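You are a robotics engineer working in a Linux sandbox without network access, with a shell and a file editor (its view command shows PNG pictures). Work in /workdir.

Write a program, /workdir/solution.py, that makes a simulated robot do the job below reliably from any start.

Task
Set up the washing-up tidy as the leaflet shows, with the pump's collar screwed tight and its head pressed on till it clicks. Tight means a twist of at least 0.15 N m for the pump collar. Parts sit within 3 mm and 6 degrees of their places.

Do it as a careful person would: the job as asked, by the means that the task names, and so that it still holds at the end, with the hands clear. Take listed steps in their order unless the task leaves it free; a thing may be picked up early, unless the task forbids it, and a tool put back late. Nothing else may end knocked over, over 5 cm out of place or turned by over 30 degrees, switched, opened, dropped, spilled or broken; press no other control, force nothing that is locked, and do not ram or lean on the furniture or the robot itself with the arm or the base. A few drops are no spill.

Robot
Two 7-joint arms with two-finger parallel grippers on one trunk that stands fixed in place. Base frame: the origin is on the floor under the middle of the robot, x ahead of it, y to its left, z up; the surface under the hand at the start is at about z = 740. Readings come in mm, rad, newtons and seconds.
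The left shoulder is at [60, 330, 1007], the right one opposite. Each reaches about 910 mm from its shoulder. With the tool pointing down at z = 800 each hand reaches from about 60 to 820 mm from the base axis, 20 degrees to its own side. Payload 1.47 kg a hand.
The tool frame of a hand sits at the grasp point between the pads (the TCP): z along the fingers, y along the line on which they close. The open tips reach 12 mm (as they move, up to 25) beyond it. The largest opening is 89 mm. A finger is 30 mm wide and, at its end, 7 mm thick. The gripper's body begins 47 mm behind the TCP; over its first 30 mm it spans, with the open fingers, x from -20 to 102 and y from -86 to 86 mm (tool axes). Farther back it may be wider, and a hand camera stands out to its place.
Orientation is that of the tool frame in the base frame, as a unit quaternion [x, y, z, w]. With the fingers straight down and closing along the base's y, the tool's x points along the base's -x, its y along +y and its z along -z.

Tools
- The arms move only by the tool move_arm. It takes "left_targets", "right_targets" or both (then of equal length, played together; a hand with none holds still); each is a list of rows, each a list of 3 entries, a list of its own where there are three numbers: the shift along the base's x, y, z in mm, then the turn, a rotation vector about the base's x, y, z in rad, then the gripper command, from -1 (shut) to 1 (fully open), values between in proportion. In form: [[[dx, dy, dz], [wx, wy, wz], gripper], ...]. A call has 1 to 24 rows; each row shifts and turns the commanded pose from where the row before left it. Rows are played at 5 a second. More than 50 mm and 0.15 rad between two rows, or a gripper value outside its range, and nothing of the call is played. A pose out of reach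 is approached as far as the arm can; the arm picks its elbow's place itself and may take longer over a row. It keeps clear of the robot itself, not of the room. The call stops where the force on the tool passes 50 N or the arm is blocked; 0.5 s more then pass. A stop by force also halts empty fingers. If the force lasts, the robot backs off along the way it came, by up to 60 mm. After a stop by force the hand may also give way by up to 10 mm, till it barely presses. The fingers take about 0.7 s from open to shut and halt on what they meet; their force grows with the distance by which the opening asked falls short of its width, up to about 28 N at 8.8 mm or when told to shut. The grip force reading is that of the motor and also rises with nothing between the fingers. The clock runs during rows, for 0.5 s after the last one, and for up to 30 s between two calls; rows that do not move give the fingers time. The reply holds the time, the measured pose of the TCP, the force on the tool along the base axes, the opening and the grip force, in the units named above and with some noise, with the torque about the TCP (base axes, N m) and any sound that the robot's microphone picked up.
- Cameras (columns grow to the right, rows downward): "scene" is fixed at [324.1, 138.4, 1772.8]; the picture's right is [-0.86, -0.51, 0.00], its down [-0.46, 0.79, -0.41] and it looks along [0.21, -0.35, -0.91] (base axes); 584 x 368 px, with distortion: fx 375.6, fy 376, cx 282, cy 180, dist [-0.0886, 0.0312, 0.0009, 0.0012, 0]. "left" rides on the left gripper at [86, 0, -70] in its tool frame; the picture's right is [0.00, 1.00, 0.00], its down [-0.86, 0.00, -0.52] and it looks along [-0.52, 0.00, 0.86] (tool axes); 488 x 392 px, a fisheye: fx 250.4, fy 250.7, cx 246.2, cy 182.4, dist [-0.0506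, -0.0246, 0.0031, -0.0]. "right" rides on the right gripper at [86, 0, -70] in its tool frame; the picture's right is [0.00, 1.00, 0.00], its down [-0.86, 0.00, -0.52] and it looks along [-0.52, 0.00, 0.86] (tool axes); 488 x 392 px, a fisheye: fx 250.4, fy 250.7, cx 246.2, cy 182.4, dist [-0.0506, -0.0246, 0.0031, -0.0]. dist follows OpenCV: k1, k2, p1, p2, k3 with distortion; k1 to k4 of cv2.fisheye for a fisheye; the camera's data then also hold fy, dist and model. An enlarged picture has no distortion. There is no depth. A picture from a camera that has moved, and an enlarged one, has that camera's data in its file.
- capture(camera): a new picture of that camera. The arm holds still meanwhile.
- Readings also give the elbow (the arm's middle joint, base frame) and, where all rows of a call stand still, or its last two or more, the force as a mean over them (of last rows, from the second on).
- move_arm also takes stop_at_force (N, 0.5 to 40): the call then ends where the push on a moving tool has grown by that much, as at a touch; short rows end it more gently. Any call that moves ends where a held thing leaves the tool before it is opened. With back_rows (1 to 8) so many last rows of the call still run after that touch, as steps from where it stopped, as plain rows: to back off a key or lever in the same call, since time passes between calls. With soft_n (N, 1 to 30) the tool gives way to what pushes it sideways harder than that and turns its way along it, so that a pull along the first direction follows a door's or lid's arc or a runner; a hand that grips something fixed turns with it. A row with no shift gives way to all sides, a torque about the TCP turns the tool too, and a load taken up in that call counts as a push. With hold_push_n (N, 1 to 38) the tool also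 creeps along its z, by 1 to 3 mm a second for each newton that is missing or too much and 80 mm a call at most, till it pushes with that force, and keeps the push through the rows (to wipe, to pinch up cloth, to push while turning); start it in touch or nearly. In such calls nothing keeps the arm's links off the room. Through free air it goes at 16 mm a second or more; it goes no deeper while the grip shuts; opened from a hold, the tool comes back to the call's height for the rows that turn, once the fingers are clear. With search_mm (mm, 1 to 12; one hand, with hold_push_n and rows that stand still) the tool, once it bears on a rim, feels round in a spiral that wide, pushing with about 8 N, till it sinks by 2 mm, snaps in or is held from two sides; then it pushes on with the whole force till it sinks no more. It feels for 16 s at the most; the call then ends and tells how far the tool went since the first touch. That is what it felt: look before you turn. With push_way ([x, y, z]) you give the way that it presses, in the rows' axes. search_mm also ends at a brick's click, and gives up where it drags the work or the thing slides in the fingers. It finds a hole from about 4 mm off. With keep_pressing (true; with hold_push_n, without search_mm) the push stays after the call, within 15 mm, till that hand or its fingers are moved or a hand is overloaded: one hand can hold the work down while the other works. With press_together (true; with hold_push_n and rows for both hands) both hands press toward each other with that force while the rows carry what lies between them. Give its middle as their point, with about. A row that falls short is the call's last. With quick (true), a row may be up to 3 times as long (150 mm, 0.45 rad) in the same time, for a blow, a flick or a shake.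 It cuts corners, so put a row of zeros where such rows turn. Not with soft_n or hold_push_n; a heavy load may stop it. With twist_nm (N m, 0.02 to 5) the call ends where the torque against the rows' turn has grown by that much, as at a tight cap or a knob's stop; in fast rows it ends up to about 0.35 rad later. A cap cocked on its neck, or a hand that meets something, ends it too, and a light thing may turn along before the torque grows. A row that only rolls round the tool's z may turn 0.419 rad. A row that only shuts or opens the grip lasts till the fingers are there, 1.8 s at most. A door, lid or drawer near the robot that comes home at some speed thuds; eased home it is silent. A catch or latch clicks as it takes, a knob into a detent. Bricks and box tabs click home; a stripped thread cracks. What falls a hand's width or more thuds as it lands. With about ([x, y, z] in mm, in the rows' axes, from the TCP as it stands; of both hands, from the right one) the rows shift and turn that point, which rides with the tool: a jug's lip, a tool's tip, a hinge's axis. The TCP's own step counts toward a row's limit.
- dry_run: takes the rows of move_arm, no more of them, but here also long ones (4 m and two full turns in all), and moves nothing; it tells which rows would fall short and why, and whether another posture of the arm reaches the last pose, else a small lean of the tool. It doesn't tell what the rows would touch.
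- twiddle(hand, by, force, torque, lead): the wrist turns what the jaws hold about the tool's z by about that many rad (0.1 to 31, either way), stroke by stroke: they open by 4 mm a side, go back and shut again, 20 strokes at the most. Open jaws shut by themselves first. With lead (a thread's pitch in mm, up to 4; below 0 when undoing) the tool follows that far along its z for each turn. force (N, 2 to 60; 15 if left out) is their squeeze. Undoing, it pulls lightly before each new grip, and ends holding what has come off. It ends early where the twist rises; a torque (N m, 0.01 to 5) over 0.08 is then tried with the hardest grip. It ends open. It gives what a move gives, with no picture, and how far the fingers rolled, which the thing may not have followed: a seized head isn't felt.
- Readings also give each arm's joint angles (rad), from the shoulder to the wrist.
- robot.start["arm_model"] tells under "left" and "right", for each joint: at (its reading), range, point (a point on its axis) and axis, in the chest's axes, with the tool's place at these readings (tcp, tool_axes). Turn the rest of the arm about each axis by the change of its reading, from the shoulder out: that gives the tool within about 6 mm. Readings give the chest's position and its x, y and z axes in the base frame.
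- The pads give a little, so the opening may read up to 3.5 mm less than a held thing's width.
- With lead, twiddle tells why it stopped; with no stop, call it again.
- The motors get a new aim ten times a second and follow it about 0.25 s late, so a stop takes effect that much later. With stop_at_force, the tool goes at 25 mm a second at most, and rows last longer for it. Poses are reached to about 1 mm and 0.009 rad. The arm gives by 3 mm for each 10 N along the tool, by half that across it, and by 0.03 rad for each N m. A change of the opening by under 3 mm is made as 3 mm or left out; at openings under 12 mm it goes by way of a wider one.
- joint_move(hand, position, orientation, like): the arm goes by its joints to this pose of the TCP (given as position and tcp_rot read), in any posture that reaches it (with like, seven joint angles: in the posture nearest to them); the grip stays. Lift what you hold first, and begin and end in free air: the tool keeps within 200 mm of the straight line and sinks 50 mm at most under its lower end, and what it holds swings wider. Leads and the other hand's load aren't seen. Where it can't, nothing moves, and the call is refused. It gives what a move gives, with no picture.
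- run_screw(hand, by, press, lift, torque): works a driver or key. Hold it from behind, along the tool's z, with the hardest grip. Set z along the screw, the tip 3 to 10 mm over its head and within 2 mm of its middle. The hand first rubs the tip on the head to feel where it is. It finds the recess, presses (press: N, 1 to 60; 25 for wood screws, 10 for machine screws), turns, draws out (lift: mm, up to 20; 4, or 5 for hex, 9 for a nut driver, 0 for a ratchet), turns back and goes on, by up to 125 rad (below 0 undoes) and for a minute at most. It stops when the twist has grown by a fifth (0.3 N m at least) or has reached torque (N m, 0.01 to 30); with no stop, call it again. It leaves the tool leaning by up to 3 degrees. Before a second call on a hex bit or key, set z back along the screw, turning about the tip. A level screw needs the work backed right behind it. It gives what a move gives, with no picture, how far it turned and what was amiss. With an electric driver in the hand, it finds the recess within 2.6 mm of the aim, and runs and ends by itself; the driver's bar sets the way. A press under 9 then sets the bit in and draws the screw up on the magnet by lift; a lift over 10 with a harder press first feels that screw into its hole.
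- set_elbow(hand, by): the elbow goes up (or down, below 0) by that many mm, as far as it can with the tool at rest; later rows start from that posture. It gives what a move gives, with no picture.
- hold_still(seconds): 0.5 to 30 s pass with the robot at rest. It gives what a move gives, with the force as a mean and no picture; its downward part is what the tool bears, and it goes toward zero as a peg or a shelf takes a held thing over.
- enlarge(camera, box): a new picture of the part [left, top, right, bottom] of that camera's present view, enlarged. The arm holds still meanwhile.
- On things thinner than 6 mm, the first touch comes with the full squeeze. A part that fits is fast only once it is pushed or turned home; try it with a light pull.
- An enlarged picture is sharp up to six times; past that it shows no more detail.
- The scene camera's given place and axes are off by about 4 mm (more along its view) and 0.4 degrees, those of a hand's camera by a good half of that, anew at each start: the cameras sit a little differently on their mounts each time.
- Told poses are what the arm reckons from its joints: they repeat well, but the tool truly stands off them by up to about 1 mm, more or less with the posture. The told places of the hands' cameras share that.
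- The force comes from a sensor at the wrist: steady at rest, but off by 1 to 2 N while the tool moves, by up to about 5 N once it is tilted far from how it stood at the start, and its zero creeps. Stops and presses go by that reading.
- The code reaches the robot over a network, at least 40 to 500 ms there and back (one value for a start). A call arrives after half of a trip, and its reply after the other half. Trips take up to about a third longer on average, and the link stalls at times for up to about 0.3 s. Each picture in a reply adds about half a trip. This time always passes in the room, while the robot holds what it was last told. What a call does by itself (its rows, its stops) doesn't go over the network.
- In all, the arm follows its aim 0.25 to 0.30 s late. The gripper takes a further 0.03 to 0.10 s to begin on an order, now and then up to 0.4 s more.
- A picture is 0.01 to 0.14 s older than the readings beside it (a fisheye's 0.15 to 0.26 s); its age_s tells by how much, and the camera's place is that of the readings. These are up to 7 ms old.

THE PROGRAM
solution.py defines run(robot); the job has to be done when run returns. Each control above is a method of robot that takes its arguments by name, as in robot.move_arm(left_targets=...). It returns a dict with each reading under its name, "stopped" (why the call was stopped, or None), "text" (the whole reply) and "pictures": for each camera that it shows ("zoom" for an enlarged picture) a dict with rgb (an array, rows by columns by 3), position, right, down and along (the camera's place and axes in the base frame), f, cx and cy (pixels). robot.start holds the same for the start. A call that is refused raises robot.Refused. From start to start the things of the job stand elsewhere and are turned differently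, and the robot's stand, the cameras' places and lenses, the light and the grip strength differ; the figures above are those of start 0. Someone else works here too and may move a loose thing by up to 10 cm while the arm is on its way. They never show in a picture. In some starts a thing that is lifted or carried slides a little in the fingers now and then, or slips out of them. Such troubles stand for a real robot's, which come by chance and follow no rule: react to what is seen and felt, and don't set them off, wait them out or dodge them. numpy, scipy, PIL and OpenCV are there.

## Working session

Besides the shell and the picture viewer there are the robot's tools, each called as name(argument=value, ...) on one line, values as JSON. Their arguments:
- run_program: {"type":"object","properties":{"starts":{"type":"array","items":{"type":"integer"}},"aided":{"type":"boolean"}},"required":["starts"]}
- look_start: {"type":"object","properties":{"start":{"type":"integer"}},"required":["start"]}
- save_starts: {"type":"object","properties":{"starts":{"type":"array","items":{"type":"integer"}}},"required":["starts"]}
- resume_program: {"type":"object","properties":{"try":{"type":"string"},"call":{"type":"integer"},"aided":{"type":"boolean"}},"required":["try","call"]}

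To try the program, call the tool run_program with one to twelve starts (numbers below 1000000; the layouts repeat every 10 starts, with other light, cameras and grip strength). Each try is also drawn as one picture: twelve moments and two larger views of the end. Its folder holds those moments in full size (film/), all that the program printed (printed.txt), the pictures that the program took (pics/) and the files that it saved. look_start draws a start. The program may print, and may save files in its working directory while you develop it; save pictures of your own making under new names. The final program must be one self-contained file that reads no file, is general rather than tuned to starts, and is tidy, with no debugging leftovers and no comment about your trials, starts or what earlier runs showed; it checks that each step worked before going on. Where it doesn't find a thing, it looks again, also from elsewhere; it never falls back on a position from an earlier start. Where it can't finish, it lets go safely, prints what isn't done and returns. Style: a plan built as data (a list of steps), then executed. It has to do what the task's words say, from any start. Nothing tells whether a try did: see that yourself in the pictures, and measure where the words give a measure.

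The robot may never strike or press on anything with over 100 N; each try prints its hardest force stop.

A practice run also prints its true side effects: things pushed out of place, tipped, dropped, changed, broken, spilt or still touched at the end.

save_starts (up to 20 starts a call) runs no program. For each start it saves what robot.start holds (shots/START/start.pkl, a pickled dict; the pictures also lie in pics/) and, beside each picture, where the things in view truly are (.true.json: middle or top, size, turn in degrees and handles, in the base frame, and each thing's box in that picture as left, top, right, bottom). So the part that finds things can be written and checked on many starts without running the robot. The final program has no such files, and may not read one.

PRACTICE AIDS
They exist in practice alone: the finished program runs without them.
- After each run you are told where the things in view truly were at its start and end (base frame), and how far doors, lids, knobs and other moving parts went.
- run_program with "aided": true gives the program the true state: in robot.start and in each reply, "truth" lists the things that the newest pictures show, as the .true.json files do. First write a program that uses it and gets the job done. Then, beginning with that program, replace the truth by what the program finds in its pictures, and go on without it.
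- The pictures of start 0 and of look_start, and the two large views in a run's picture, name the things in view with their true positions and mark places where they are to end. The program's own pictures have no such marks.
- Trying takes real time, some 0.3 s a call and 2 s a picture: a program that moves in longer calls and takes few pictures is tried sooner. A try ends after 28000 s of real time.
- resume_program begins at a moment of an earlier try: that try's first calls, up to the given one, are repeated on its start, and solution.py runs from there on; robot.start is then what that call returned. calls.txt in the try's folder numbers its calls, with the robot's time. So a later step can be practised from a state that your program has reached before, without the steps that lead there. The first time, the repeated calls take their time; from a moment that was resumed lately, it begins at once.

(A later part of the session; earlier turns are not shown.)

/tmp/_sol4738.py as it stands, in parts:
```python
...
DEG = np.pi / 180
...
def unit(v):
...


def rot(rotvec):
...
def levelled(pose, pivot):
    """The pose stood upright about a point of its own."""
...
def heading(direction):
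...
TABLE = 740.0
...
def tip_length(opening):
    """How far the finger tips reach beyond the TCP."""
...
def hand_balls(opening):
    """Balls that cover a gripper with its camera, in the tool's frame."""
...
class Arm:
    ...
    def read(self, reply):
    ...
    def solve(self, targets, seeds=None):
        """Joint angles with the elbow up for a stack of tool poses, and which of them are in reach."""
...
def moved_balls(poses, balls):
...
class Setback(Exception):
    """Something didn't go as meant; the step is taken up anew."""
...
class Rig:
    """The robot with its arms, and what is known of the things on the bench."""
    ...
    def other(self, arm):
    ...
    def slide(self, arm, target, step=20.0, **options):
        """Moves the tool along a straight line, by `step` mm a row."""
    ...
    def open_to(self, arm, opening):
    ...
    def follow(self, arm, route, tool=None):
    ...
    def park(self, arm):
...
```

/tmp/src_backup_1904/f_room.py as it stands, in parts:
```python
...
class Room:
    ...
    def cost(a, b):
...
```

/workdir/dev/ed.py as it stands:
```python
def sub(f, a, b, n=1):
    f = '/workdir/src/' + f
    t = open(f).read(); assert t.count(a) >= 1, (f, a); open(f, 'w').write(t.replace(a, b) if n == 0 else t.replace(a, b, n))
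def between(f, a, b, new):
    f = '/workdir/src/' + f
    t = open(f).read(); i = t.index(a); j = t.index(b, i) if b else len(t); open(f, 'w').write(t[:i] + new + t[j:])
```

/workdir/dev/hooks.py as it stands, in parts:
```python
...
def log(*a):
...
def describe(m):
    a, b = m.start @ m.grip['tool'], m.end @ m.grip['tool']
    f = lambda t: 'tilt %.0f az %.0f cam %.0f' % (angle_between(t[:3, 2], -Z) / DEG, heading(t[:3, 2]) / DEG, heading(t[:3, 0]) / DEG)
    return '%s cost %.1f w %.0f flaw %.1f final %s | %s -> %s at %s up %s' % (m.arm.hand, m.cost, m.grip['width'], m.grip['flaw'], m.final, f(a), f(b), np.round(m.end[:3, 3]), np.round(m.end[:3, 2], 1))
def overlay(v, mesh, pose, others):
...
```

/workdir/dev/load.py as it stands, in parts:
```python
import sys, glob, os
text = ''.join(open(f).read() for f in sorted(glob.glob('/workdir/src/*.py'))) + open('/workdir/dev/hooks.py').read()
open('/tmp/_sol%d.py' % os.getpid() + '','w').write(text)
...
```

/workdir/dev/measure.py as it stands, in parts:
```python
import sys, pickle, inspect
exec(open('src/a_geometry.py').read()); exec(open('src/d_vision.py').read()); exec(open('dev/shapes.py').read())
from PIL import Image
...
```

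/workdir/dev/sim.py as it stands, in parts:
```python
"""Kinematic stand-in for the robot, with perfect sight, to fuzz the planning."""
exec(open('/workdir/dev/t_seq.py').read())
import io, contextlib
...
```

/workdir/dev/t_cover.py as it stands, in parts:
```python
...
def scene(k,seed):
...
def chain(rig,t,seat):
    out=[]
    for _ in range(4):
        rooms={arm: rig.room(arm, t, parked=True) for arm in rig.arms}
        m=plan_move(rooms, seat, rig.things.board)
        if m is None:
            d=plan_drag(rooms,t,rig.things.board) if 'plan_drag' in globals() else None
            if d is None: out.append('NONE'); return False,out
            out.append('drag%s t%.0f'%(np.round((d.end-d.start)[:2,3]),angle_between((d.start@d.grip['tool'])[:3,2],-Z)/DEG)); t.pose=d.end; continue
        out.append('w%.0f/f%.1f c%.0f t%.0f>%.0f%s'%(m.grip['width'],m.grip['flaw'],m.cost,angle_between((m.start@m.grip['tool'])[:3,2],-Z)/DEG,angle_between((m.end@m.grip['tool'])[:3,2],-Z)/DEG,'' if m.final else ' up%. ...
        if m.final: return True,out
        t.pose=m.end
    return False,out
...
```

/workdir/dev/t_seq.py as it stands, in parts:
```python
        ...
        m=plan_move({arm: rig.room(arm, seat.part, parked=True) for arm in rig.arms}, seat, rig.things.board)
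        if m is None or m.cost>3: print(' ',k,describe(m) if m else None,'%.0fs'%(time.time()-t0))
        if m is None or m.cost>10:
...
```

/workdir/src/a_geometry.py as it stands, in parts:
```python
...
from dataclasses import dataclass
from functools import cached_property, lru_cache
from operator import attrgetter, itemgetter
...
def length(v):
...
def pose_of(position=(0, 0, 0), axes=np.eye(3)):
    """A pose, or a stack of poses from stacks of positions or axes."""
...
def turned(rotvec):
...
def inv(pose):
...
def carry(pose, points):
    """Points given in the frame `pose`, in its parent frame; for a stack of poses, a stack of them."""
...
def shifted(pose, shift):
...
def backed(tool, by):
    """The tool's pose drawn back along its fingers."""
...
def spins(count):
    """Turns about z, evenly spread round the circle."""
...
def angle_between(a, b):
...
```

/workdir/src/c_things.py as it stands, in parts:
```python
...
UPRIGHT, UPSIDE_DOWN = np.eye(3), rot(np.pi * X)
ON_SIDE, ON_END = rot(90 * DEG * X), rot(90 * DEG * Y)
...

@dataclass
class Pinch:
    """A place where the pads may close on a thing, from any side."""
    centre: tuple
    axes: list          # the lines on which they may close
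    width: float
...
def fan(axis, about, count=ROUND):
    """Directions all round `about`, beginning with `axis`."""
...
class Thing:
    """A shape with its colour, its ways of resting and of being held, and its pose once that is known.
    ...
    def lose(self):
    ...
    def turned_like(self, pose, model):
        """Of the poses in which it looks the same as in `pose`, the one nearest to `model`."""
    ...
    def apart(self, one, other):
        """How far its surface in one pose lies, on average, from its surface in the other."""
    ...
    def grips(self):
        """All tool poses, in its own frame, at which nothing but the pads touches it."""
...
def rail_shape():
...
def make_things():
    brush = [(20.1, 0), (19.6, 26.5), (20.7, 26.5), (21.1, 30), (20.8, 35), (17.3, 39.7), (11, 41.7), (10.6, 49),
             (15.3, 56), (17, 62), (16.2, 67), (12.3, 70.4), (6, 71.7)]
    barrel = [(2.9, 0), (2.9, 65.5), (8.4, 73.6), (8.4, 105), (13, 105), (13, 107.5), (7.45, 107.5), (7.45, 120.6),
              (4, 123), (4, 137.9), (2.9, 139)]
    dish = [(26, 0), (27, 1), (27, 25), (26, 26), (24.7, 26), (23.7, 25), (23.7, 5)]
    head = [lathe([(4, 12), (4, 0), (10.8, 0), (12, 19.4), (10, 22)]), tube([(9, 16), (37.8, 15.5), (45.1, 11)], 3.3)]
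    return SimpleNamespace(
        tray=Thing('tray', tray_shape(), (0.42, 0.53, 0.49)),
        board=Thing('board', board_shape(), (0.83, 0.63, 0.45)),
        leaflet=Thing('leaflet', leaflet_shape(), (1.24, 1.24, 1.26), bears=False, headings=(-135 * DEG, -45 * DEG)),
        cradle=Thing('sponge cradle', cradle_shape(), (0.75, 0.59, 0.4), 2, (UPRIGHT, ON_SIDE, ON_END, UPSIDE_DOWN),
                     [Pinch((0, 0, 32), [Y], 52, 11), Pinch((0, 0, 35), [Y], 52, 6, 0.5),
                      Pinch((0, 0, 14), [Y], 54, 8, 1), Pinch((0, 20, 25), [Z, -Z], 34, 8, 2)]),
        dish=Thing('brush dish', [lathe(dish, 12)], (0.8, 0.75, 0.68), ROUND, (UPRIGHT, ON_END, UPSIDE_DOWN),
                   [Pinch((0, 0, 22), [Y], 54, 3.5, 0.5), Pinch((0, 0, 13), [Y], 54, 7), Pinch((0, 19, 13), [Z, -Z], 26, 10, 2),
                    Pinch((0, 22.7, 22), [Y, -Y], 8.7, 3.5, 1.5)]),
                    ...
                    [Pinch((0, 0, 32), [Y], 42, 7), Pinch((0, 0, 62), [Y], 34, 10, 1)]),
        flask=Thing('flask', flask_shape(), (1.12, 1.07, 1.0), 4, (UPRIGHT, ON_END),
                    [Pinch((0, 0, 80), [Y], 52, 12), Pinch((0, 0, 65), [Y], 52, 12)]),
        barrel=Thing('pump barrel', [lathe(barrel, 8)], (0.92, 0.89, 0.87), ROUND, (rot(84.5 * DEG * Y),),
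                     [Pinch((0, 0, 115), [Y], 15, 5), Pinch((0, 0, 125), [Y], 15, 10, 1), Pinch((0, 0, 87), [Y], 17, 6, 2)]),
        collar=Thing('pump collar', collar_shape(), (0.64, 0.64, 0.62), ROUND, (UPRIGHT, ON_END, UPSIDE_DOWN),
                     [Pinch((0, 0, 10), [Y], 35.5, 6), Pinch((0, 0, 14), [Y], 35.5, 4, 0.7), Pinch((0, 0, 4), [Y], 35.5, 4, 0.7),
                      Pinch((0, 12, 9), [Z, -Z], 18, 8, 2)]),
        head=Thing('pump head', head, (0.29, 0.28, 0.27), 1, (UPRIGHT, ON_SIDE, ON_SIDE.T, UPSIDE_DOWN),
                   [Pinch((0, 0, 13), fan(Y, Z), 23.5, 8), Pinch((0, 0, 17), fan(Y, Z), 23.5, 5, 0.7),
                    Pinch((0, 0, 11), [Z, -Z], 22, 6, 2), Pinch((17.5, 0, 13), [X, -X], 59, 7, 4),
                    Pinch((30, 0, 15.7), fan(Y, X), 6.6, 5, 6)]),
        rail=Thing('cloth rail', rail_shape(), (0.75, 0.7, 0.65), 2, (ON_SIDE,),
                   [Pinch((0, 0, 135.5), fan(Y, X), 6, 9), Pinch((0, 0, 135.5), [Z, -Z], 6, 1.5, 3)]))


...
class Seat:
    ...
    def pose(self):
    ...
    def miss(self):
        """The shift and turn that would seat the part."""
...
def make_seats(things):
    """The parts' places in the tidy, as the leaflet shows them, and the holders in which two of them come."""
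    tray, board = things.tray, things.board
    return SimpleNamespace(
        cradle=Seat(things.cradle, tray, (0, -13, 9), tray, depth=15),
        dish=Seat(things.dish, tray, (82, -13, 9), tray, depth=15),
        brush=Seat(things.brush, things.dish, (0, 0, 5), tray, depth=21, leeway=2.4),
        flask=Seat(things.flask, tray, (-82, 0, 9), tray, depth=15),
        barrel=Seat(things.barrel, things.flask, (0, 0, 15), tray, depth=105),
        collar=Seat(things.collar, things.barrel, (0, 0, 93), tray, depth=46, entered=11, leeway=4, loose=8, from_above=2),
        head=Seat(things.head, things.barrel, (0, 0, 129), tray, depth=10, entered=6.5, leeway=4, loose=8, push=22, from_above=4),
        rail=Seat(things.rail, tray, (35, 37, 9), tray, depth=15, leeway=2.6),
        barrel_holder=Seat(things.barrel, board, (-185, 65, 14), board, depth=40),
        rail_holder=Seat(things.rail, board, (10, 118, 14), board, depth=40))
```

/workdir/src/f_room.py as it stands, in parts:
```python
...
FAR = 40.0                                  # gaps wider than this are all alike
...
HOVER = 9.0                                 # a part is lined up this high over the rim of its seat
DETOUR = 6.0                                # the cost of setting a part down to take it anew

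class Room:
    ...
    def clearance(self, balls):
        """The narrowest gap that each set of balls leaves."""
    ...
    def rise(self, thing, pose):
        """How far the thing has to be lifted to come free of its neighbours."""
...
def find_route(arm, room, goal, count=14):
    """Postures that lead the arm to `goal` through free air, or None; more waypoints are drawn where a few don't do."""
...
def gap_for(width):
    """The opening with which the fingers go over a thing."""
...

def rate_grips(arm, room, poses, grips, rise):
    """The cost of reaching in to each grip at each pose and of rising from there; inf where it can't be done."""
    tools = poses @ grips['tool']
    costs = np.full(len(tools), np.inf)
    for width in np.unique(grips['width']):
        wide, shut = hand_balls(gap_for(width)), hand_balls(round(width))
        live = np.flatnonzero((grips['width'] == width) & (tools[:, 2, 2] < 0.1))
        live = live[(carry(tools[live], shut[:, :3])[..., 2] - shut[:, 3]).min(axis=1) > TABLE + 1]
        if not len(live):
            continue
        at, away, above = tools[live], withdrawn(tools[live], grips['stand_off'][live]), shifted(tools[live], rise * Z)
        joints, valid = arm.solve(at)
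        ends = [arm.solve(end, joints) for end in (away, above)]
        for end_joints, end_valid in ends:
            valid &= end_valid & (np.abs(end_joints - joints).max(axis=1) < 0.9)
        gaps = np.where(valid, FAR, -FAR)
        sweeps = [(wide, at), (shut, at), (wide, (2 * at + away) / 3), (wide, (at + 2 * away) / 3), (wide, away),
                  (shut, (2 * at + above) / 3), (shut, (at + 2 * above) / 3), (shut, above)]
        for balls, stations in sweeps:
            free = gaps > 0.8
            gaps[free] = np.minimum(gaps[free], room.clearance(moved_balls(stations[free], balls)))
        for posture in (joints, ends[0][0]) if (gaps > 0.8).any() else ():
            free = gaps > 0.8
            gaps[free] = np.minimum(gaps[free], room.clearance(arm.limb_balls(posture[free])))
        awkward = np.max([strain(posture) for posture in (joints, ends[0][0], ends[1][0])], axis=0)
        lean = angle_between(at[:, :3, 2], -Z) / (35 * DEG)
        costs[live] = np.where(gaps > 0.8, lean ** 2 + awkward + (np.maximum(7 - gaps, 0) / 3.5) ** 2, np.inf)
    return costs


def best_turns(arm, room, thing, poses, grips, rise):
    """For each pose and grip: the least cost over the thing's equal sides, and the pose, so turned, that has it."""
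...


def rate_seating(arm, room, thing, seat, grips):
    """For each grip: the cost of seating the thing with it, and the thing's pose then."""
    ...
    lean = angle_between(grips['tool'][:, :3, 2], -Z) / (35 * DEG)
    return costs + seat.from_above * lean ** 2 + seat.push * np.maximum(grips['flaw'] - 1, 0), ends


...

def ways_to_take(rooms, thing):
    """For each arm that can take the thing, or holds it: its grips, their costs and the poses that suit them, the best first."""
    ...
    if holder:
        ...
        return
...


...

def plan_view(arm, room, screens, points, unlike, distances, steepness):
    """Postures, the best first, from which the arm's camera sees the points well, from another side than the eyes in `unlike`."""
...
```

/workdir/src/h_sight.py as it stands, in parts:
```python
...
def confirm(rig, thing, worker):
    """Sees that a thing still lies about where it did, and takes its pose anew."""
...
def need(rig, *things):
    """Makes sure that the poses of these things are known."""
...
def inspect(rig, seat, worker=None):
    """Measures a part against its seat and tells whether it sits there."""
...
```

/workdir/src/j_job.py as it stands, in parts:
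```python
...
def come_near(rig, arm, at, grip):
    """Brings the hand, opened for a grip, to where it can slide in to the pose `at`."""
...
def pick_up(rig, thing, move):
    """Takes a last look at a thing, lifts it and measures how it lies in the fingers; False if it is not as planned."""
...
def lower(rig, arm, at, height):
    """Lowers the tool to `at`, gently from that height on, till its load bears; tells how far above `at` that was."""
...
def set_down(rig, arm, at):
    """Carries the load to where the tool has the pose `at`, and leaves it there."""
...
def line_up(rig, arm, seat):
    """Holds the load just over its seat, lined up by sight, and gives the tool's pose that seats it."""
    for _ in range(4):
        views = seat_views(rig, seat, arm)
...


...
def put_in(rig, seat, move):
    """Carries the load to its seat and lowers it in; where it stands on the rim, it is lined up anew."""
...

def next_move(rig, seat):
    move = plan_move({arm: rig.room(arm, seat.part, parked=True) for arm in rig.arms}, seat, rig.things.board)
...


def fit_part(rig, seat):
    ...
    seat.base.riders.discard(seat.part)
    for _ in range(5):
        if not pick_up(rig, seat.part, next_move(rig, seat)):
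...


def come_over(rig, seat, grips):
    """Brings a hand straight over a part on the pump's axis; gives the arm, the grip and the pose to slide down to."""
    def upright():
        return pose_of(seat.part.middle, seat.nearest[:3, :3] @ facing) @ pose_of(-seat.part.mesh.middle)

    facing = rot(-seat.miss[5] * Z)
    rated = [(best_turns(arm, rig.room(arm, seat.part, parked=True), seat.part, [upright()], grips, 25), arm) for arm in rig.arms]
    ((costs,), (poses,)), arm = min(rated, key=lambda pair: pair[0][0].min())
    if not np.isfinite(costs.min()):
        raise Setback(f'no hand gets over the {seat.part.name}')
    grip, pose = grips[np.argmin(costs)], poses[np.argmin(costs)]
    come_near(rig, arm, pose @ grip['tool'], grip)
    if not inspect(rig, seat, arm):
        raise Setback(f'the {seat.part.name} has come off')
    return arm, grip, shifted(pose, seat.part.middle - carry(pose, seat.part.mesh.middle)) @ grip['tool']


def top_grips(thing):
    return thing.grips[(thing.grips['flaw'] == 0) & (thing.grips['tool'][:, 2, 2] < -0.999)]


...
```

```bash
cd /workdir; export OMP_NUM_THREADS=1 OPENBLAS_NUM_THREADS=1; cat > /tmp/e1.py <<'EOF'
exec(open('/workdir/dev/ed.py').read())
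sub('f_room.py', "seat.push * np.maximum(grips['flaw'] - 1, 0)", "seat.push * np.maximum(grips['flaw'] - 2, 0)")
between('c_things.py', "        head=Thing('pump head'", "\n\n\n@dataclass\nclass Seat", """        head=Thing('pump head', head, (0.29, 0.28, 0.27), 1, (UPRIGHT, spout_down @ ON_SIDE, spout_down @ ON_SIDE.T, ON_END.T, UPSIDE_DOWN),
                   [Pinch((0, 0, 13), fan(Y, Z), 23.5, 8), Pinch((0, 0, 17), fan(Y, Z), 23.5, 5, 0.7),
                    Pinch((0, 0, 7), fan(Y, Z), 22.5, 6, 2, 11), Pinch((0, 0, 11), [Z, -Z], 22, 6, 2.5),
                    Pinch((17.5, 0, 13), [X, -X], 59, 7, 4), Pinch((28, 0, 15.7), fan(Y, X), 6.6, 4, 6)]),
        rail=Thing('cloth rail', rail_shape(), (0.75, 0.7, 0.65), 2, (ON_SIDE,),
                   [Pinch((0, 0, 135.5), fan(Y, X), 6, 9), Pinch((0, 0, 135.5), [Z, -Z], 6, 1.5, 3),
                    Pinch((60, 0, 95), fan(Y, Z), 6, 6, 3), Pinch((60, 0, 95), [X, -X], 6, 1.5, 4)]))""")
sub('c_things.py', "    return SimpleNamespace(\n        tray=", "    spout_down = rot(11 * DEG * Y)\n    return SimpleNamespace(\n        tray=")
sub('c_things.py', "depth=15, leeway=2.6)", "depth=15, leeway=2.6, from_above=4)")
EOF
python3 /tmp/e1.py; (V=1 timeout 550 python3 dev/t_cover.py 0 20 head > /tmp/c1.txt 2>&1 &); V=1 timeout 550 python3 dev/t_cover.py 0 20 rail > /tmp/c2.txt 2>&1; sleep 60; cat /tmp/c1.txt /tmp/c2.txt | cut -c1-200
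```

```text
   ok   head 0 at [145 139   9] up [-0.2 -1.   0. ] w22/f2.5 c49 t4>4 up0 | w22/f2.0 c10 t60>30
   ok   head 1 at [70 -2 29] up [1. 0. 0.] w7/f6.0 c52 t0>0 up0 | w24/f0.7 c32 t17>82
   FAIL head 2 at [95 98 11] up [ 0.  0. -1.] w22/f2.0 c58 t8>8 up-1 | w22/f2.0 c58 t0>0 up-1 | w22/f2.0 c58 t0>0 up-1 | w22/f2.0 c58 t0>0 up-1
   ok   head 3 at [153  89  28] up [1. 0. 0.] w22/f2.5 c53 t15>15 up0 | w24/f0.7 c20 t30>60
   FAIL head 4 at [90 68  9] up [-0.2 -1.   0. ] NONE
   ok   head 5 at [203  88   1] up [0. 0. 1.] w7/f6.0 c17 t33>33 up1 | w24/f0.0 c0 t0>0
   ok   head 6 at [89 45 11] up [0. 0. 1.] w24/f0.0 c1 t0>0
   ok   head 7 at [ 85 118  29] up [1. 0. 0.] w22/f2.5 c49 t0>0 up0 | w22/f2.0 c9 t67>23
   ok   head 8 at [89 66 11] up [0. 0. 1.] w24/f0.0 c1 t8>8
   ok   head 9 at [ 89 136  11] up [0. 0. 1.] w24/f0.0 c0 t0>0
   FAIL head 10 at [184 195  -1] up [-0.2  1.   0. ] w22/f2.0 c50 t8>8 up0 | w22/f2.0 c49 t8>8 up0 | w22/f2.0 c49 t8>8 up0 | w22/f2.0 c49 t8>8 up0
   ok   head 11 at [-60 137  29] up [1. 0. 0.] w22/f2.0 c48 t0>0 up0 | w22/f2.0 c11 t52>38
   FAIL head 12 at [ 76 133  11] up [ 0.  0. -1.] w22/f2.0 c58 t0>0 up-1 | w22/f2.0 c58 t0>0 up-1 | w22/f2.0 c58 t0>0 up-1 | w22/f2.0 c58 t0>0 up-1
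   FAIL head 13 at [239  68   1] up [ 0.  0. -1.] w22/f2.0 c59 t22>22 up-1 | w22/f2.0 c58 t0>0 up-1 | w22/f2.0 c58 t0>0 up-1 | w22/f2.0 c58 t0>0 up-1
   ok   head 14 at [130  93   9] up [-0.2  1.   0. ] w22/f2.0 c49 t16>16 up0 | w22/f2.0 c9 t60>30
   ok   head 15 at [224  48  19] up [1. 0. 0.] w7/f6.0 c17 t60>30 up1 | w24/f0.0 c0 t0>0
   ok   head 16 at [114  49   9] up [-0.2 -1.   0. ] w22/f2.0 c52 t8>8 up0 | w22/f2.0 c12 t53>38
   ok   head 17 at [109 128  11] up [0. 0. 1.] w24/f0.0 c0 t0>0
   ok   head 18 at [78 11 29] up [1. 0. 0.] w24/f0.7 c50 t15>15 up0 | w24/f0.7 c22 t22>68
   ok   rail 0 at [142 -47   3] up [0. 1. 0.] w6/f4.0 c52 t7>7 up0 | w6/f3.0 c52 t0>0 up0 | w6/f3.0 c38 t15>90
   FAIL rail 1 at [140  16   3] up [0. 1. 0.] NONE
   ok   rail 2 at [140 -20   3] up [0. 1. 0.] w6/f4.0 c53 t0>0 up0 | w6/f3.0 c52 t0>0 up0 | w6/f3.0 c38 t15>90
   ok   rail 3 at [119 -69   3] up [0. 1. 0.] w6/f4.0 c53 t7>7 up0 | w6/f3.0 c53 t0>0 up0 | w6/f3.0 c39 t8>90
   ok   rail 4 at [144  29   3] up [0. 1. 0.] w6/f3.0 c41 t0>90
   ok   rail 5 at [124 -94   3] up [0. 1. 0.] w6/f3.0 c54 t0>0 up0 | w6/f3.0 c40 t0>90
   FAIL rail 6 at [130 -28   3] up [0. 1. 0.] NONE
   ok   rail 7 at [137   9   3] up [0. 1. 0.] w6/f4.0 c17 t45>45
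   ok   rail 8 at [119 -59   3] up [0. 1. 0.] w6/f3.0 c53 t0>0 up0 | w6/f0.0 c38 t0>90
   ok   rail 9 at [129  19   3] up [0. 1. 0.] w6/f4.0 c17 t45>45
   ok   rail 10 at [136 -50   3] up [0. 1. 0.] w6/f3.0 c52 t0>0 up0 | w6/f3.0 c38 t15>90
   ok   rail 11 at [119 -53   3] up [0. 1. 0.] w6/f3.0 c53 t0>0 up0 | w6/f0.0 c38 t8>90
   ok   rail 12 at [150 -34   3] up [0. 1. 0.] w6/f4.0 c54 t0>0 up0 | w6/f3.0 c52 t0>0 up0 | w6/f3.0 c38 t15>90
   ok   rail 13 at [130 -34   3] up [0. 1. 0.] w6/f4.0 c55 t7>7 up0 | w6/f3.0 c53 t0>0 up0 | w6/f3.0 c39 t8>90
   ok   rail 14 at [146  27   3] up [0. 1. 0.] w6/f4.0 c17 t45>45
   ok   rail 15 at [143 -75   3] up [0. 1. 0.] w6/f3.0 c54 t0>0 up0 | w6/f3.0 c40 t0>90
   ok   rail 16 at [162  26   3] up [0. 1. 0.] w6/f4.0 c17 t45>45
   ok   rail 17 at [146  52   3] up [0. 1. 0.] w6/f4.0 c17 t45>45
   ok   rail 18 at [139 -22   3] up [0. 1. 0.] w6/f3.0 c52 t0>0 up0 | w6/f3.0 c38 t22>90
   ok   rail 19 at [153  12   3] up [0. 1. 0.] w6/f4.0 c17 t45>45
rail 18 of 20 38s
```

```bash
cd /workdir; export OMP_NUM_THREADS=1 OPENBLAS_NUM_THREADS=1; cat > /tmp/e1.py <<'EOF'
exec(open('/workdir/dev/ed.py').read())
sub('f_room.py', '''def rate_grips(arm, room, poses, grips, rise):''', '''def over_bench(tools, widths):
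    """Which of these tool poses point down or level, and keep the hand off the bench."""
    fit = tools[:, 2, 2] < 0.1
    for width in np.unique(widths):
        which, balls = fit & (widths == width), hand_balls(round(width))
        fit[which] = (tools[which, 2, :3] @ balls[:, :3].T - balls[:, 3]).min(axis=1) + tools[which, 2, 3] > TABLE + 1
    return fit


def rate_grips(arm, room, poses, grips, rise):''')
between('f_room.py', "    costs = np.full(len(tools), np.inf)\n    for width", "        at, away, above =", '''    costs, fit = np.full(len(tools), np.inf), over_bench(tools, grips['width'])
    for width in np.unique(grips['width'][fit]):
        wide, shut, live = hand_balls(gap_for(width)), hand_balls(round(width)), fit & (grips['width'] == width)
''')
between('f_room.py', "def rate_seating(", "@dataclass\nclass Move", '''def rate_placing(thing, pose, rise, arm, room, grips):
    """For each grip: the cost of putting the thing down in a pose with it, and that pose, turned so that the grip suits."""
    (costs,), (ends,) = best_turns(arm, room, thing, [pose], grips, rise)
    return costs, ends


def rate_seating(seat, arm, room, grips):
    costs, ends = rate_placing(seat.part, seat.pose, seat.depth + HOVER + 15, arm, room, grips)
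    lean = angle_between(grips['tool'][:, :3, 2], -Z) / (35 * DEG)
    return costs + seat.from_above * lean ** 2 + seat.push * np.maximum(grips['flaw'] - 2, 0), ends


def stopovers(room, thing, board):
    """For each way of resting that is nearly as upright as the thing is now, or more so: its poses on free spots of the board."""
    spots = carry(board.pose, [(x, y, 10) for x in range(-230, 231, 20) for y in range(-90, 91, 20)])
    taken = room.points[room.points[:, 2] > spots[0, 2] + 3, :2]
    freedom = np.minimum(cKDTree(taken).query(spots[:, :2])[0], 110) - length(spots - thing.middle) / 20
    best = spots[np.argmax(freedom)]
    second = spots[np.argmax(np.where(length(spots - best) > 200, freedom, -np.inf))]
    for rest in [rest for rest in thing.rests if thing.pose[2, 2] - 0.75 < rest[2, 2] < thing.pose[2, 2] + 1.5] or thing.rests:
        turns = spins(8 if abs(rest[2, 2]) < 0.9 else max(8 // thing.sides, 1))
        yield np.concatenate([pose_of(spot) @ turns @ rest for spot in (best, second)])


''')
between('f_room.py', "@dataclass\nclass Move", "def ways_to_take", '''@dataclass
class Move:
    """How to take a thing and where to put it."""
    cost: float = np.inf
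    arm: Arm = None
    grip: np.void = None
    start: np.ndarray = None    # the thing's pose now, turned so that the grip suits
    end: np.ndarray = None
    kind: str = None            # 'seat', 'set down' or 'drag'


''')
between('f_room.py', "def ways_to_take", "def plan_view", '''def ways_to_take(rooms, thing, grips):
    """For each arm that can take the thing, or holds it: its room, its grips, their costs and the poses that suit them."""
    holder = next((arm for arm in rooms if arm.held is thing), None)
    if holder:
        grip = thing.grip(inv(holder.hold), holder.grip['width'], holder.grip['flaw'])
        yield holder, rooms[holder], grip, np.zeros(1), thing.pose[None]
        return
    for arm, room in rooms.items():
        costs, starts = rate_placing(thing, thing.pose, room.rise(thing, thing.pose), arm, room, grips)
        best = np.argsort(costs + grips['flaw'])[:np.isfinite(costs).sum()]
        if len(best):
            yield arm, room, grips[best], (costs + grips['flaw'])[best], starts[best]


def better_move(best, takes, rate, extra, kind):
    """The cheapest of `best` and the moves that begin with one of the takes and end as `rate` tells, at an extra cost."""
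    for arm, room, grips, costs, starts in takes:
        for first in range(0, len(grips), 30):
            if extra + costs[first] < best.cost:
                ends = zip(*rate(arm, room, grips[first:first + 30]))
                moves = [Move(extra + costs[i] + more, arm, grips[i], starts[i], end, kind) for i, (more, end) in enumerate(ends, first)]
                best = min([best] + moves, key=attrgetter('cost'))
    return best


def onward_costs(rooms, seat, places):
    """For places with one way of resting: the cost of seating the part from there; a guess where that takes a further stopover."""
    thing, onward = seat.part, 55 + 20 * (1 - places[:, 2, 2])
    grips = thing.grips[over_bench(places[0] @ thing.grips['tool'], thing.grips['width'])]
    grips = grips[np.argsort(grips['flaw'] + 3 * grips['tool'][:, 2, 2])[:max(400 // thing.sides, 24)]]
    for arm, room in rooms.items():
        costs = rate_seating(seat, arm, room, grips)[0] + grips['flaw']
        best = np.argsort(costs)[:24]
        onward = np.minimum(onward, (best_turns(arm, room, thing, places, grips[best], 25)[0] + costs[best]).min(axis=1))
    return onward


def plan_move(rooms, seat, board):
    """The best move of a part to its seat, or else to a stopover from where it gets there."""
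    thing, takes = seat.part, list(ways_to_take(rooms, seat.part, seat.part.grips))
    best = better_move(Move(), takes, partial(rate_seating, seat), 0, 'seat')
    if takes and best.cost > DETOUR + 4:
        options = [option for places in stopovers(takes[0][1], thing, board) for option in zip(onward_costs(rooms, seat, places), places)]
        for onward, place in sorted(options, key=itemgetter(0)):
            best = better_move(best, takes, partial(rate_placing, thing, place, 25), DETOUR + onward, 'set down')
    return best


def plan_drag(rooms, thing):
    """The best way to draw a thing out of a tight spot, with the shut finger tips pressed on its top."""
    room, skin = next(iter(rooms.values())), carry(thing.pose, thing.skin)
    spot = skin[np.argmax(skin[:, 2] - 0.6 * length(skin - skin.mean(axis=0)))]
    leans = turned([np.zeros(3)] + [lean * DEG * axis for lean in (18, 36) for axis in fan(X, Z, 8)])
    tools = backed(pose_of(spot) @ (leans[:, None] @ spins(8)).reshape(-1, 4, 4) @ turned(np.pi * X), tip_length(0))
    shifts = np.vstack([np.multiply(reach, fan(X, Z, 16)) for reach in (30, 55, 80)])
    gaps = room.clearance(moved_balls(shifted(thing.pose, np.linspace(0, shifts, 12).reshape(-1, 3) + 7 * Z), thing.balls)).reshape(12, -1)
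    funnel = np.array([(0, 0, 20, 20), (0, 0, 55, 45), (0, 0, 130, 80)])
    crowding = sum(FAR - room.clearance(moved_balls(pose_of(spot + shifts), ball[None])) for ball in funnel) / 4 + length(shifts) / 40
    takes, best = [], Move()
    for arm, room in rooms.items():
        grips = np.concatenate([thing.grip(inv(thing.pose) @ tool, 0) for tool in tools])
        costs = rate_grips(arm, room, thing.pose, grips, 25)
        order = np.argsort(costs)
        takes.append((arm, room, grips[order], costs[order], [thing.pose] * len(grips)))
    for k in np.argsort(crowding):
        def rate(arm, room, grips, shift=shifts[k]):
            costs = [rate_grips(arm, room, shifted(thing.pose, share * shift), grips, 25) for share in (1 / 3, 2 / 3, 1)]
            return np.max(costs, axis=0), [shifted(thing.pose, shift)] * len(grips)
        if gaps[:, k].min() > min(gaps[0, k], 2) - 1.5:
            best = better_move(best, takes, rate, crowding[k], 'drag')
    return best


''')
sub('a_geometry.py', "import cached_property, lru_cache", "import cached_property, lru_cache, partial")
between('j_job.py', "def next_move", "def come_over", '''def drag(rig, thing, move):
    """Presses the finger tips on a thing and draws it along."""
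    arm, at = move.arm, move.start @ move.grip['tool']
    come_near(rig, arm, at, move.grip)
    confirm(rig, thing, arm)
    if thing.apart(thing.pose, move.start) < 2:
        rig.open_to(arm, 0)
        lower(rig, arm, at, 14)
        rig.slide(arm, shifted(arm.tool, (move.end - move.start)[:3, 3]), 3, hold_push_n=4, push_way=[0, 0, -1])
        rig.slide(arm, shifted(arm.tool, 25 * Z), 5, stop_at_force=12)
        thing.pose = move.end
        thing.lose()


def next_move(rig, seat):
    part = seat.part
    rooms = {arm: rig.room(arm, part, parked=True) for arm in rig.arms}
    move = plan_move(rooms, seat, rig.things.board)
    if move.kind is None and not any(arm.held for arm in rig.arms):
        move = plan_drag(rooms, part)
    if move.kind is None:
        part.lose()
        raise Setback(f'there is no way to move the {part.name}')
    log('  move', part.name, describe(move))  # dev
    return move


def fit_part(rig, seat):
    """Brings a part to its seat, if need be by way of the board, and sees that it sits."""
    need(rig, seat.frame, seat.base, seat.part)
    if length(seat.miss[:3]) < 15 and inspect(rig, seat):
        return
    if seat.part.riders:
        raise Setback(f'the {seat.part.name} is off its place, with other parts on it')
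    seat.base.riders.discard(seat.part)
    for _ in range(6):
        need(rig, seat.part)
        move = next_move(rig, seat)
        if move.kind == 'drag':
            drag(rig, seat.part, move)
        elif pick_up(rig, seat.part, move):
            move = next_move(rig, seat)
            if move.kind == 'set down':
                set_down(rig, move.arm, move.end @ inv(move.arm.hold))
                continue
            put_in(rig, seat, move)
            if inspect(rig, seat, move.arm):
                return
    raise Setback(f'the {seat.part.name} does not get to its place')


''')
t=open('/workdir/dev/hooks.py').read().replace("flaw %.1f final %s","flaw %.1f %s").replace("m.final","m.kind"); open('/workdir/dev/hooks.py','w').write(t)
t=open('/workdir/dev/t_cover.py').read()
t=t.replace("if m is None:","if m.kind is None:").replace("plan_drag(rooms,t,rig.things.board) if 'plan_drag' in globals() else None","plan_drag(rooms,t)").replace("if d is None","if d.kind is None").replace("m.final","m.kind=='seat'").replace("range(4)","range(5)")
open('/workdir/dev/t_cover.py','w').write(t)
t=open('/workdir/dev/t_seq.py').read().replace("m is None or ","").replace("if m else","if m.kind else"); open('/workdir/dev/t_seq.py','w').write(t)
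EOF
python3 /tmp/e1.py; (V=1 timeout 550 python3 dev/t_cover.py 0 20 head > /tmp/c1.txt 2>&1 &); timeout 550 python3 dev/t_cover.py 0 20 rail barrel collar brush > /tmp/c2.txt 2>&1; sleep 30; cat /tmp/c1.txt /tmp/c2.txt | cut -c1-220
```

```text
   ok   head 0 at [145 139   9] up [-0.2 -1.   0. ] w22/f2.5 c18 t4>4 up0 | w22/f2.0 c10 t60>30
   ok   head 1 at [70 -2 29] up [1. 0. 0.] w7/f6.0 c20 t0>0 up0 | w22/f2.0 c8 t67>23
   ok   head 2 at [95 98 11] up [ 0.  0. -1.] w22/f2.0 c103 t8>8 up-1 | w22/f2.0 c103 t0>0 up-1 | w7/f6.0 c32 t8>82 up0 | w22/f2.0 c9 t67>23
   ok   head 3 at [153  89  28] up [1. 0. 0.] w22/f2.5 c21 t15>15 up0 | w22/f2.0 c8 t67>23
   ok   head 4 at [90 68  9] up [-0.2 -1.   0. ] drag[21. 51.] t18 | w22/f2.0 c19 t8>8 up0 | w22/f2.0 c10 t60>30
   ok   head 5 at [203  88   1] up [0. 0. 1.] w7/f6.0 c17 t33>33 up1 | w24/f0.0 c0 t0>0
   ok   head 6 at [89 45 11] up [0. 0. 1.] w24/f0.0 c1 t0>0
   ok   head 7 at [ 85 118  29] up [1. 0. 0.] w22/f2.5 c17 t0>0 up0 | w22/f2.0 c8 t67>23
   ok   head 8 at [89 66 11] up [0. 0. 1.] w24/f0.0 c1 t8>8
   ok   head 9 at [ 89 136  11] up [0. 0. 1.] w24/f0.0 c0 t0>0
   ok   head 10 at [184 195  -1] up [-0.2  1.   0. ] w22/f2.0 c85 t8>8 up0 | w22/f2.0 c20 t4>4 up0 | w22/f2.0 c12 t69>22
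   ok   head 11 at [-60 137  29] up [1. 0. 0.] w22/f2.0 c16 t0>0 up0 | w22/f2.0 c8 t67>23
   ok   head 12 at [ 76 133  11] up [ 0.  0. -1.] w22/f2.0 c103 t0>0 up-1 | w7/f6.0 c32 t8>82 up0 | w22/f2.0 c9 t67>23
   ok   head 13 at [239  68   1] up [ 0.  0. -1.] w22/f2.0 c104 t22>22 up-1 | w22/f2.0 c103 t0>0 up-1 | w7/f6.0 c33 t8>82 up0 | w22/f2.0 c9 t67>23
   ok   head 14 at [130  93   9] up [-0.2  1.   0. ] w22/f2.0 c19 t16>16 up0 | w22/f2.0 c9 t60>30
   ok   head 15 at [224  48  19] up [1. 0. 0.] w7/f6.0 c17 t60>30 up1 | w24/f0.0 c0 t0>0
   ok   head 16 at [114  49   9] up [-0.2 -1.   0. ] w22/f2.0 c22 t8>8 up0 | w22/f2.0 c10 t60>30
   ok   head 17 at [109 128  11] up [0. 0. 1.] w24/f0.0 c0 t0>0
   ok   head 18 at [78 11 29] up [1. 0. 0.] w24/f0.7 c19 t15>15 up0 | w22/f2.0 c8 t67>23
   ok   head 19 at [106 115   9] up [-0.2 -1.   0. ] w22/f2.0 c19 t4>4 up0 | w22/f2.0 c10 t60>30
head 20 of 20 115s
rail 20 of 20 33s
barrel 20 of 20 31s
   FAIL collar 0 at [180  32   8] up [-1.  0.  0.] NONE
   FAIL collar 10 at [200  11  -1] up [0. 0. 1.] NONE
   FAIL collar 17 at [193  31  -1] up [0. 0. 1.] NONE
collar 17 of 20 113s
brush 20 of 20 28s
```

```bash
cd /workdir; export OMP_NUM_THREADS=1 OPENBLAS_NUM_THREADS=1; cat > /tmp/e1.py <<'EOF'
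exec(open('/workdir/dev/ed.py').read())
sub('f_room.py', "spots = carry(board.pose, [(x, y, 10) for", "spots = carry(board.pose, [(x, y, 14) for")
sub('f_room.py', "room.points[:, 2] > spots[0, 2] + 3, :2]", "room.points[:, 2] > spots[0, 2], :2]")
sub('f_room.py', "its poses on free spots of the board.", "poses just over free spots of the board.")
sub('c_things.py', "Pinch((0, 0, 7), fan(Y, Z), 22.5, 6, 2, 11), Pinch((0, 0, 11), [Z, -Z], 22, 6, 2.5),\n                    Pinch((17.5, 0, 13), [X, -X], 59, 7, 4), Pinch((28, 0, 15.7), fan(Y, X), 6.6, 4, 6)]",
 "Pinch((0, 0, 7), fan(Y, Z), 22.5, 6, 2, 11), Pinch((0, 0, 7), [Y, -Y], 22.5, 4, 2),\n                    Pinch((0, 0, 11), [Z, -Z], 22, 6, 2.5), Pinch((17.5, 0, 13), [X, -X], 59, 7, 4),\n                    Pinch((28, 0, 15.7), fan(Y, X), 6.6, 4, 6)]")
EOF
python3 /tmp/e1.py; cat > /tmp/t1.py <<'EOF'
import sys; sys.argv=['x']
exec(open('/workdir/dev/t_cover.py').read())
print=_print
for seed in (2,12):
    rig,t,seat=scene('head',seed); print(chain(rig,t,seat))
for seed in (0,10,17):
    rig,t,seat=scene('collar',seed); print(seed, t.middle, rig.things.leaflet.pose[:3,3], heading(rig.things.leaflet.pose[:3,0])/DEG, rig.things.rail.middle); why(rig,t)
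    skin=carry(t.pose,t.skin); spot = skin[np.argmax(skin[:, 2] - 0.6 * length(skin - skin.mean(axis=0)))]
    leans = turned([np.zeros(3)] + [lean * DEG * axis for lean in (18, 36,54) for axis in fan(X, Z, 12)])
    tools = backed(pose_of(spot) @ (leans[:, None] @ spins(12)).reshape(-1, 4, 4) @ turned(np.pi * X), tip_length(0))
    grips = np.concatenate([t.grip(inv(t.pose) @ tool, 0) for tool in tools])
    for arm in rig.arms:
        c=rate_grips(arm, rig.room(arm,t,parked=True), t.pose, grips, 25); i=np.argmin(c)
        print(arm.hand, np.isfinite(c).sum(), c.min(), angle_between(tools[i,:3,2],-Z)/DEG)
EOF
python3 /tmp/t1.py 2>&1 | cut -c1-200
```

```text
(True, ['w22/f2.0 c26 t15>76 up0', 'w22/f2.0 c9 t68>23'])
(True, ['w22/f2.0 c103 t0>0 up-1', 'w22/f2.0 c22 t52>38 up0', 'w22/f2.0 c9 t75>15'])
0 [740.76 -57.95 757.6 ] [ 788.44 -352.98  742.  ] -90.13108391729949 [ 704.   -100.    823.25]
left rise 55 n 660 ik 162 ik all 161 | hand at 52 away 38 above 38 | ik+hand 0 0 0 limbs 0
    w 36 flaw 0.7 tilt 38 az -66 cam 114 ik 111 gaps -6.7 -4.7 -10.5 40.0 [0.39 1.04 0.07 1.2  0.78 0.53 1.79]
    w 36 flaw 0.7 tilt 38 az -66 cam -66 ik 111 gaps -6.7 -4.7 -10.5 40.0 [ 0.39  1.04  0.07  1.2   0.78  0.53 -1.35]
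    w 36 flaw 0.7 tilt 60 az -66 cam -66 ik 111 gaps -7.7 -11.7 -5.8 40.0 [ 0.33  1.04  0.09  1.3   1.63  0.61 -2.17]
    w 36 flaw 0.7 tilt 45 az -66 cam -66 ik 111 gaps -8.5 -6.2 -6.1 40.0 [ 0.38  1.03  0.09  1.25  1.08  0.5  -1.65]
right rise 55 n 660 ik 188 ik all 185 | hand at 52 away 38 above 38 | ik+hand 0 0 0 limbs 0
    w 18 flaw 2.0 tilt 45 az 24 cam 24 ik 111 gaps -8.9 -3.9 -15.1 18.5 [ 0.34  0.84  0.03  1.79 -0.09 -0.28  0.03]
    w 18 flaw 2.0 tilt 45 az 24 cam 24 ik 111 gaps -9.3 -3.3 -17.4 19.0 [ 0.33  0.85  0.03  1.78 -0.08 -0.27  0.02]
    w 18 flaw 2.0 tilt 37 az 24 cam 24 ik 111 gaps -9.3 -1.9 -17.7 40.0 [ 0.35  0.81  0.04  1.73  0.04 -0.05 -0.09]
    w 18 flaw 2.0 tilt 37 az 24 cam 24 ik 111 gaps -9.4 -3.5 -17.0 40.0 [ 0.34  0.81  0.04  1.74  0.03 -0.06 -0.08]
left 7 3.103007756313258 54.0
right 0 inf 0.0
10 [761.08 -78.58 749.  ] [ 788.44 -352.98  742.  ] -90.13108391729949 [ 704.   -100.    823.25]
left rise 25 n 360 ik 32 ik all 32 | hand at 61 away 53 above 51 | ik+hand 0 0 0 limbs 0
    w 36 flaw 0.7 tilt 45 az 20 cam 20 ik 111 gaps -12.7 -13.0 -13.8 18.2 [ 0.71  1.34 -0.07  0.68 -0.83  0.86  1.53]
    w 36 flaw 0.7 tilt 45 az 5 cam 5 ik 111 gaps -14.3 -5.3 -12.1 -26.4 [ 0.65  1.16 -0.09  1.04 -0.96  0.51  1.49]
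    w 36 flaw 0.7 tilt 38 az 5 cam 5 ik 111 gaps -15.1 -11.7 -21.5 -14.6 [ 0.64  1.19 -0.06  0.95 -0.67  0.59  1.2 ]
    w 36 flaw 0.7 tilt 38 az 5 cam -175 ik 111 gaps -15.1 -11.7 -21.5 -14.6 [ 0.64  1.19 -0.06  0.95 -0.67  0.59 -1.94]
right rise 25 n 360 ik 107 ik all 107 | hand at 61 away 53 above 51 | ik+hand 0 0 0 limbs 0
    w 36 flaw 0.7 tilt 8 az 5 cam 5 ik 111 gaps -7.4 -13.9 -13.6 40.0 [ 0.36  1.17 -0.    0.8  -0.04  1.04  0.28]
    w 36 flaw 0.0 tilt 8 az 5 cam 5 ik 111 gaps -8.6 -14.1 -13.8 40.0 [ 0.36  1.18 -0.    0.8  -0.04  1.03  0.28]
    w 36 flaw 0.7 tilt 8 az -10 cam -10 ik 111 gaps -8.7 -13.8 -14.5 40.0 [ 0.37  1.2  -0.01  0.75 -0.07  1.08  0.57]
    w 36 flaw 0.7 tilt 15 az 80 cam -100 ik 111 gaps -9.7 -7.8 -9.0 40.0 [0.26 1.2  0.02 0.77 0.25 1.08 1.91]
left 0 inf 0.0
right 1 3.197760378180203 54.0
17 [754.42  -9.01 749.  ] [ 749.77 -312.63  742.13] -87.62553827539348 [704.   -50.   823.25]
left rise 25 n 360 ik 64 ik all 63 | hand at 65 away 46 above 42 | ik+hand 0 0 0 limbs 0
    w 36 flaw 0.7 tilt 37 az -79 cam -79 ik 111 gaps -10.4 -1.8 -7.8 40.0 [ 0.29  1.14  0.06  0.99  0.74  0.82 -1.54]
    w 36 flaw 0.7 tilt 38 az -79 cam 101 ik 111 gaps -10.4 -1.8 -7.8 40.0 [0.29 1.14 0.06 0.99 0.74 0.82 1.6 ]
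    w 36 flaw 0.7 tilt 45 az -49 cam -49 ik 111 gaps -11.1 -5.7 -7.9 -0.8 [ 0.37  0.98  0.12  1.37  1.24  0.23 -1.61]
    w 36 flaw 0.7 tilt 38 az -64 cam 116 ik 111 gaps -13.2 -6.2 -13.2 40.0 [0.33 1.03 0.07 1.23 0.8  0.53 1.74]
right rise 25 n 360 ik 73 ik all 73 | hand at 65 away 46 above 42 | ik+hand 0 0 0 limbs 0
    w 36 flaw 0.7 tilt 22 az 86 cam 86 ik 111 gaps -11.6 -12.3 -11.0 40.0 [ 0.32  1.32  0.03  0.58  0.37  1.12 -1.32]
    w 36 flaw 0.7 tilt 22 az 86 cam -94 ik 111 gaps -11.6 -12.3 -11.0 40.0 [0.32 1.32 0.03 0.58 0.37 1.12 1.82]
    w 36 flaw 0.7 tilt 45 az 41 cam 41 ik 111 gaps -12.2 -14.7 -25.4 -0.3 [ 0.09  1.01  0.47  1.56  0.41 -0.1  -0.93]
    w 36 flaw 0.7 tilt 30 az 86 cam 86 ik 111 gaps -12.9 -11.6 -11.2 40.0 [ 0.28  1.23  0.04  0.78  0.54  1.   -1.47]
left 6 3.7713300305973347 54.0
right 0 inf 0.0
```

```bash
cd /workdir; export OMP_NUM_THREADS=1 OPENBLAS_NUM_THREADS=1; cat > /tmp/e1.py <<'EOF'
exec(open('/workdir/dev/ed.py').read())
between('f_room.py', "def plan_drag", "def plan_view", '''def rate_dragging(thing, shift, arm, room, grips):
    costs = [rate_grips(arm, room, shifted(thing.pose, share * shift), grips, 25) for share in (1 / 3, 2 / 3, 1)]
    return np.max(costs, axis=0), [shifted(thing.pose, shift)] * len(grips)


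def plan_drag(rooms, thing):
    """The best way to draw a thing out of a tight spot, with the shut finger tips pressed on its top."""
    skin = carry(thing.pose, thing.skin)
    top = skin[np.argmax(skin[:, 2] - 0.6 * length(skin - skin.mean(axis=0)))]
    leans = turned([np.zeros(3)] + [lean * DEG * axis for lean in (18, 36, 54) for axis in fan(X, Z, 12)])
    tools = pose_of(top) @ (leans[:, None] @ spins(12)).reshape(-1, 4, 4) @ turned(np.pi * X)
    lowest_tips = np.clip(-10 * tools[:, 2, :3], -1, 1) * (14, 6, tip_length(0))
    touches = np.concatenate([thing.grip(inv(thing.pose) @ tool, 0) for tool in tools @ pose_of(-lowest_tips)])
    takes, room, best = list(ways_to_take(rooms, thing, touches, 1)), next(iter(rooms.values())), Move()
    shifts = np.vstack([np.multiply(reach, fan(X, Z, 16)) for reach in (30, 60, 100)])
    crowding = sum(FAR - room.clearance(moved_balls(pose_of(top + shifts), ball[None])) for ball in FUNNEL) / 4
    for cost, shift in sorted(zip(crowding + length(shifts) / 40, shifts), key=itemgetter(0)):
        gaps = room.clearance(moved_balls(shifted(thing.pose, np.linspace(0, shift, 14) + 7 * Z), thing.balls))
        if gaps.min() > min(gaps[0], 2) - 1.5:
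            best = better_move(best, takes, partial(rate_dragging, thing, shift), cost, 'drag')
    return best


''')
sub('f_room.py', "DETOUR = 6.0 ", "FUNNEL = np.array([(0, 0, 20, 20), (0, 0, 55, 45), (0, 0, 130, 80)])    # balls that fill the space a hand needs over a part\nDETOUR = 6.0 ")
between('f_room.py', "def best_turns", "def rate_seating", '''def best_turns(arm, room, poses, sides, grips, rise):
    """For each pose and grip: the least cost over a thing's equal sides, and the pose, so turned, that has it."""
    variants = np.broadcast_to(np.array(poses)[:, None, None] @ spins(sides), (len(poses), len(grips), sides, 4, 4))
    each = np.broadcast_to(grips[None, :, None], variants.shape[:3])
    costs = rate_grips(arm, room, variants.reshape(-1, 4, 4), each.ravel(), rise).reshape(variants.shape[:3])
    return costs.min(axis=2), np.take_along_axis(variants, costs.argmin(axis=2)[..., None, None, None], axis=2)[:, :, 0]


def rate_pose(pose, sides, rise, arm, room, grips):
    """For each grip: the cost of taking or leaving a thing in a pose, and that pose, turned so that the grip suits."""
    (costs,), (poses,) = best_turns(arm, room, [pose], sides, grips, rise)
    return costs, poses


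''')
sub('f_room.py', "rate_placing(seat.part, seat.pose, seat.depth", "rate_pose(seat.pose, seat.part.sides, seat.depth")
sub('f_room.py', "def ways_to_take(rooms, thing, grips):", "def ways_to_take(rooms, thing, grips, sides):")
sub('f_room.py', "rate_placing(thing, thing.pose, room.rise", "rate_pose(thing.pose, sides, room.rise")
sub('f_room.py', "best_turns(arm, room, thing, places, grips[best], 25)", "best_turns(arm, room, places, thing.sides, grips[best], 25)")
sub('f_room.py', "thing, takes = seat.part, list(ways_to_take(rooms, seat.part, seat.part.grips))", "thing = seat.part\n    takes = list(ways_to_take(rooms, thing, thing.grips, thing.sides))")
sub('f_room.py', "partial(rate_placing, thing, place, 25)", "partial(rate_pose, place, thing.sides, 25)")
sub('j_job.py', "lower(rig, arm, at, 14)", "lower(rig, arm, at, 8)")
between('j_job.py', "def come_over", "def top_grips", '''def come_over(rig, seat, grips):
    """Brings a hand straight over a part on the pump's axis; gives the arm, the grip and the pose to slide down to."""
    part = seat.part
    options = [(cost, arm, grip, pose) for arm in rig.arms for grip, cost, pose in
               zip(grips, *rate_pose(levelled(part.pose, part.mesh.middle), part.sides, 25, arm, rig.room(arm, part, parked=True), grips))]
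    cost, arm, grip, pose = min(options, key=itemgetter(0))
    if cost == np.inf:
        raise Setback(f'no hand gets over the {part.name}')
    come_near(rig, arm, pose @ grip['tool'], grip)
    if not inspect(rig, seat, arm):
        raise Setback(f'the {part.name} has come off')
    return arm, grip, part.turned_like(levelled(part.pose, part.mesh.middle), pose) @ grip['tool']


''')
EOF
python3 /tmp/e1.py; (timeout 550 python3 dev/t_cover.py 20 40 head cradle flask > /tmp/c1.txt 2>&1 &); timeout 550 python3 dev/t_cover.py 0 40 collar barrel > /tmp/c2.txt 2>&1; sleep 5; cat /tmp/c1.txt /tmp/c2.txt | cut -c1-220
```

```text
head 20 of 20 94s
cradle 20 of 20 27s
flask 20 of 20 11s
collar 40 of 40 283s
barrel 40 of 40 66s
```

```bash
cd /workdir; export OMP_NUM_THREADS=1 OPENBLAS_NUM_THREADS=1; cat > dev/x_drop.py <<'EOF'

# fault injection: every part is let fall once somewhere on its way
DROPQ, DRNG = {'sponge cradle', 'brush dish', 'palm brush', 'flask', 'pump barrel', 'pump collar', 'pump head', 'cloth rail'}, []
_travel = Rig.travel
def travel(rig, arm, tool, work):
    if arm.held and arm.held.name in DROPQ:
        if not DRNG: DRNG.append(np.random.default_rng(int(rig.robot.start['pictures']['left']['f'] * 1000)))
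        DROPQ.remove(arm.held.name)
        (joints,), _ = arm.solve(tool[None], arm.solve(work[None])[0])
        rig.park(rig.other(arm))
        stops = [arm.joints] + (find_route(arm, rig.room(arm), joints) or [arm.joints])
        s = DRNG[0].uniform(0, len(stops) - 1); k = int(s)
        rig.follow(arm, stops[1:k + 1] + [stops[k] + (s - k) * (stops[k + 1] - stops[k])])
        log('   DROP', arm.held.name, 'from', np.round(arm.held.middle))
        way = unit((tool - arm.tool)[:3, 3] * (1, 1, 0)) * 4
        r = rig.robot.move_arm(**{arm.hand + '_targets': [[way.tolist(), [0, 0, 0], min(1.0, (arm.opening + 14) / 44 - 1)]] * 4})
        arm.read(r); thing, arm.held = arm.held, None; arm.order = min(1.0, arm.opening / 44 - 1); thing.lose()
        raise Setback('the %s was let fall by the test' % thing.name)
    _travel(rig, arm, tool, work)
Rig.travel = travel
EOF
python3 dev/sim.py 0 0 0 2; python3 dev/build.py dev/x_drop.py
```

```text
0 OK   32s {'calls': 181, 'joint moves': 67} []
1 OK   31s {'calls': 185, 'joint moves': 71} []
2151 lines
```

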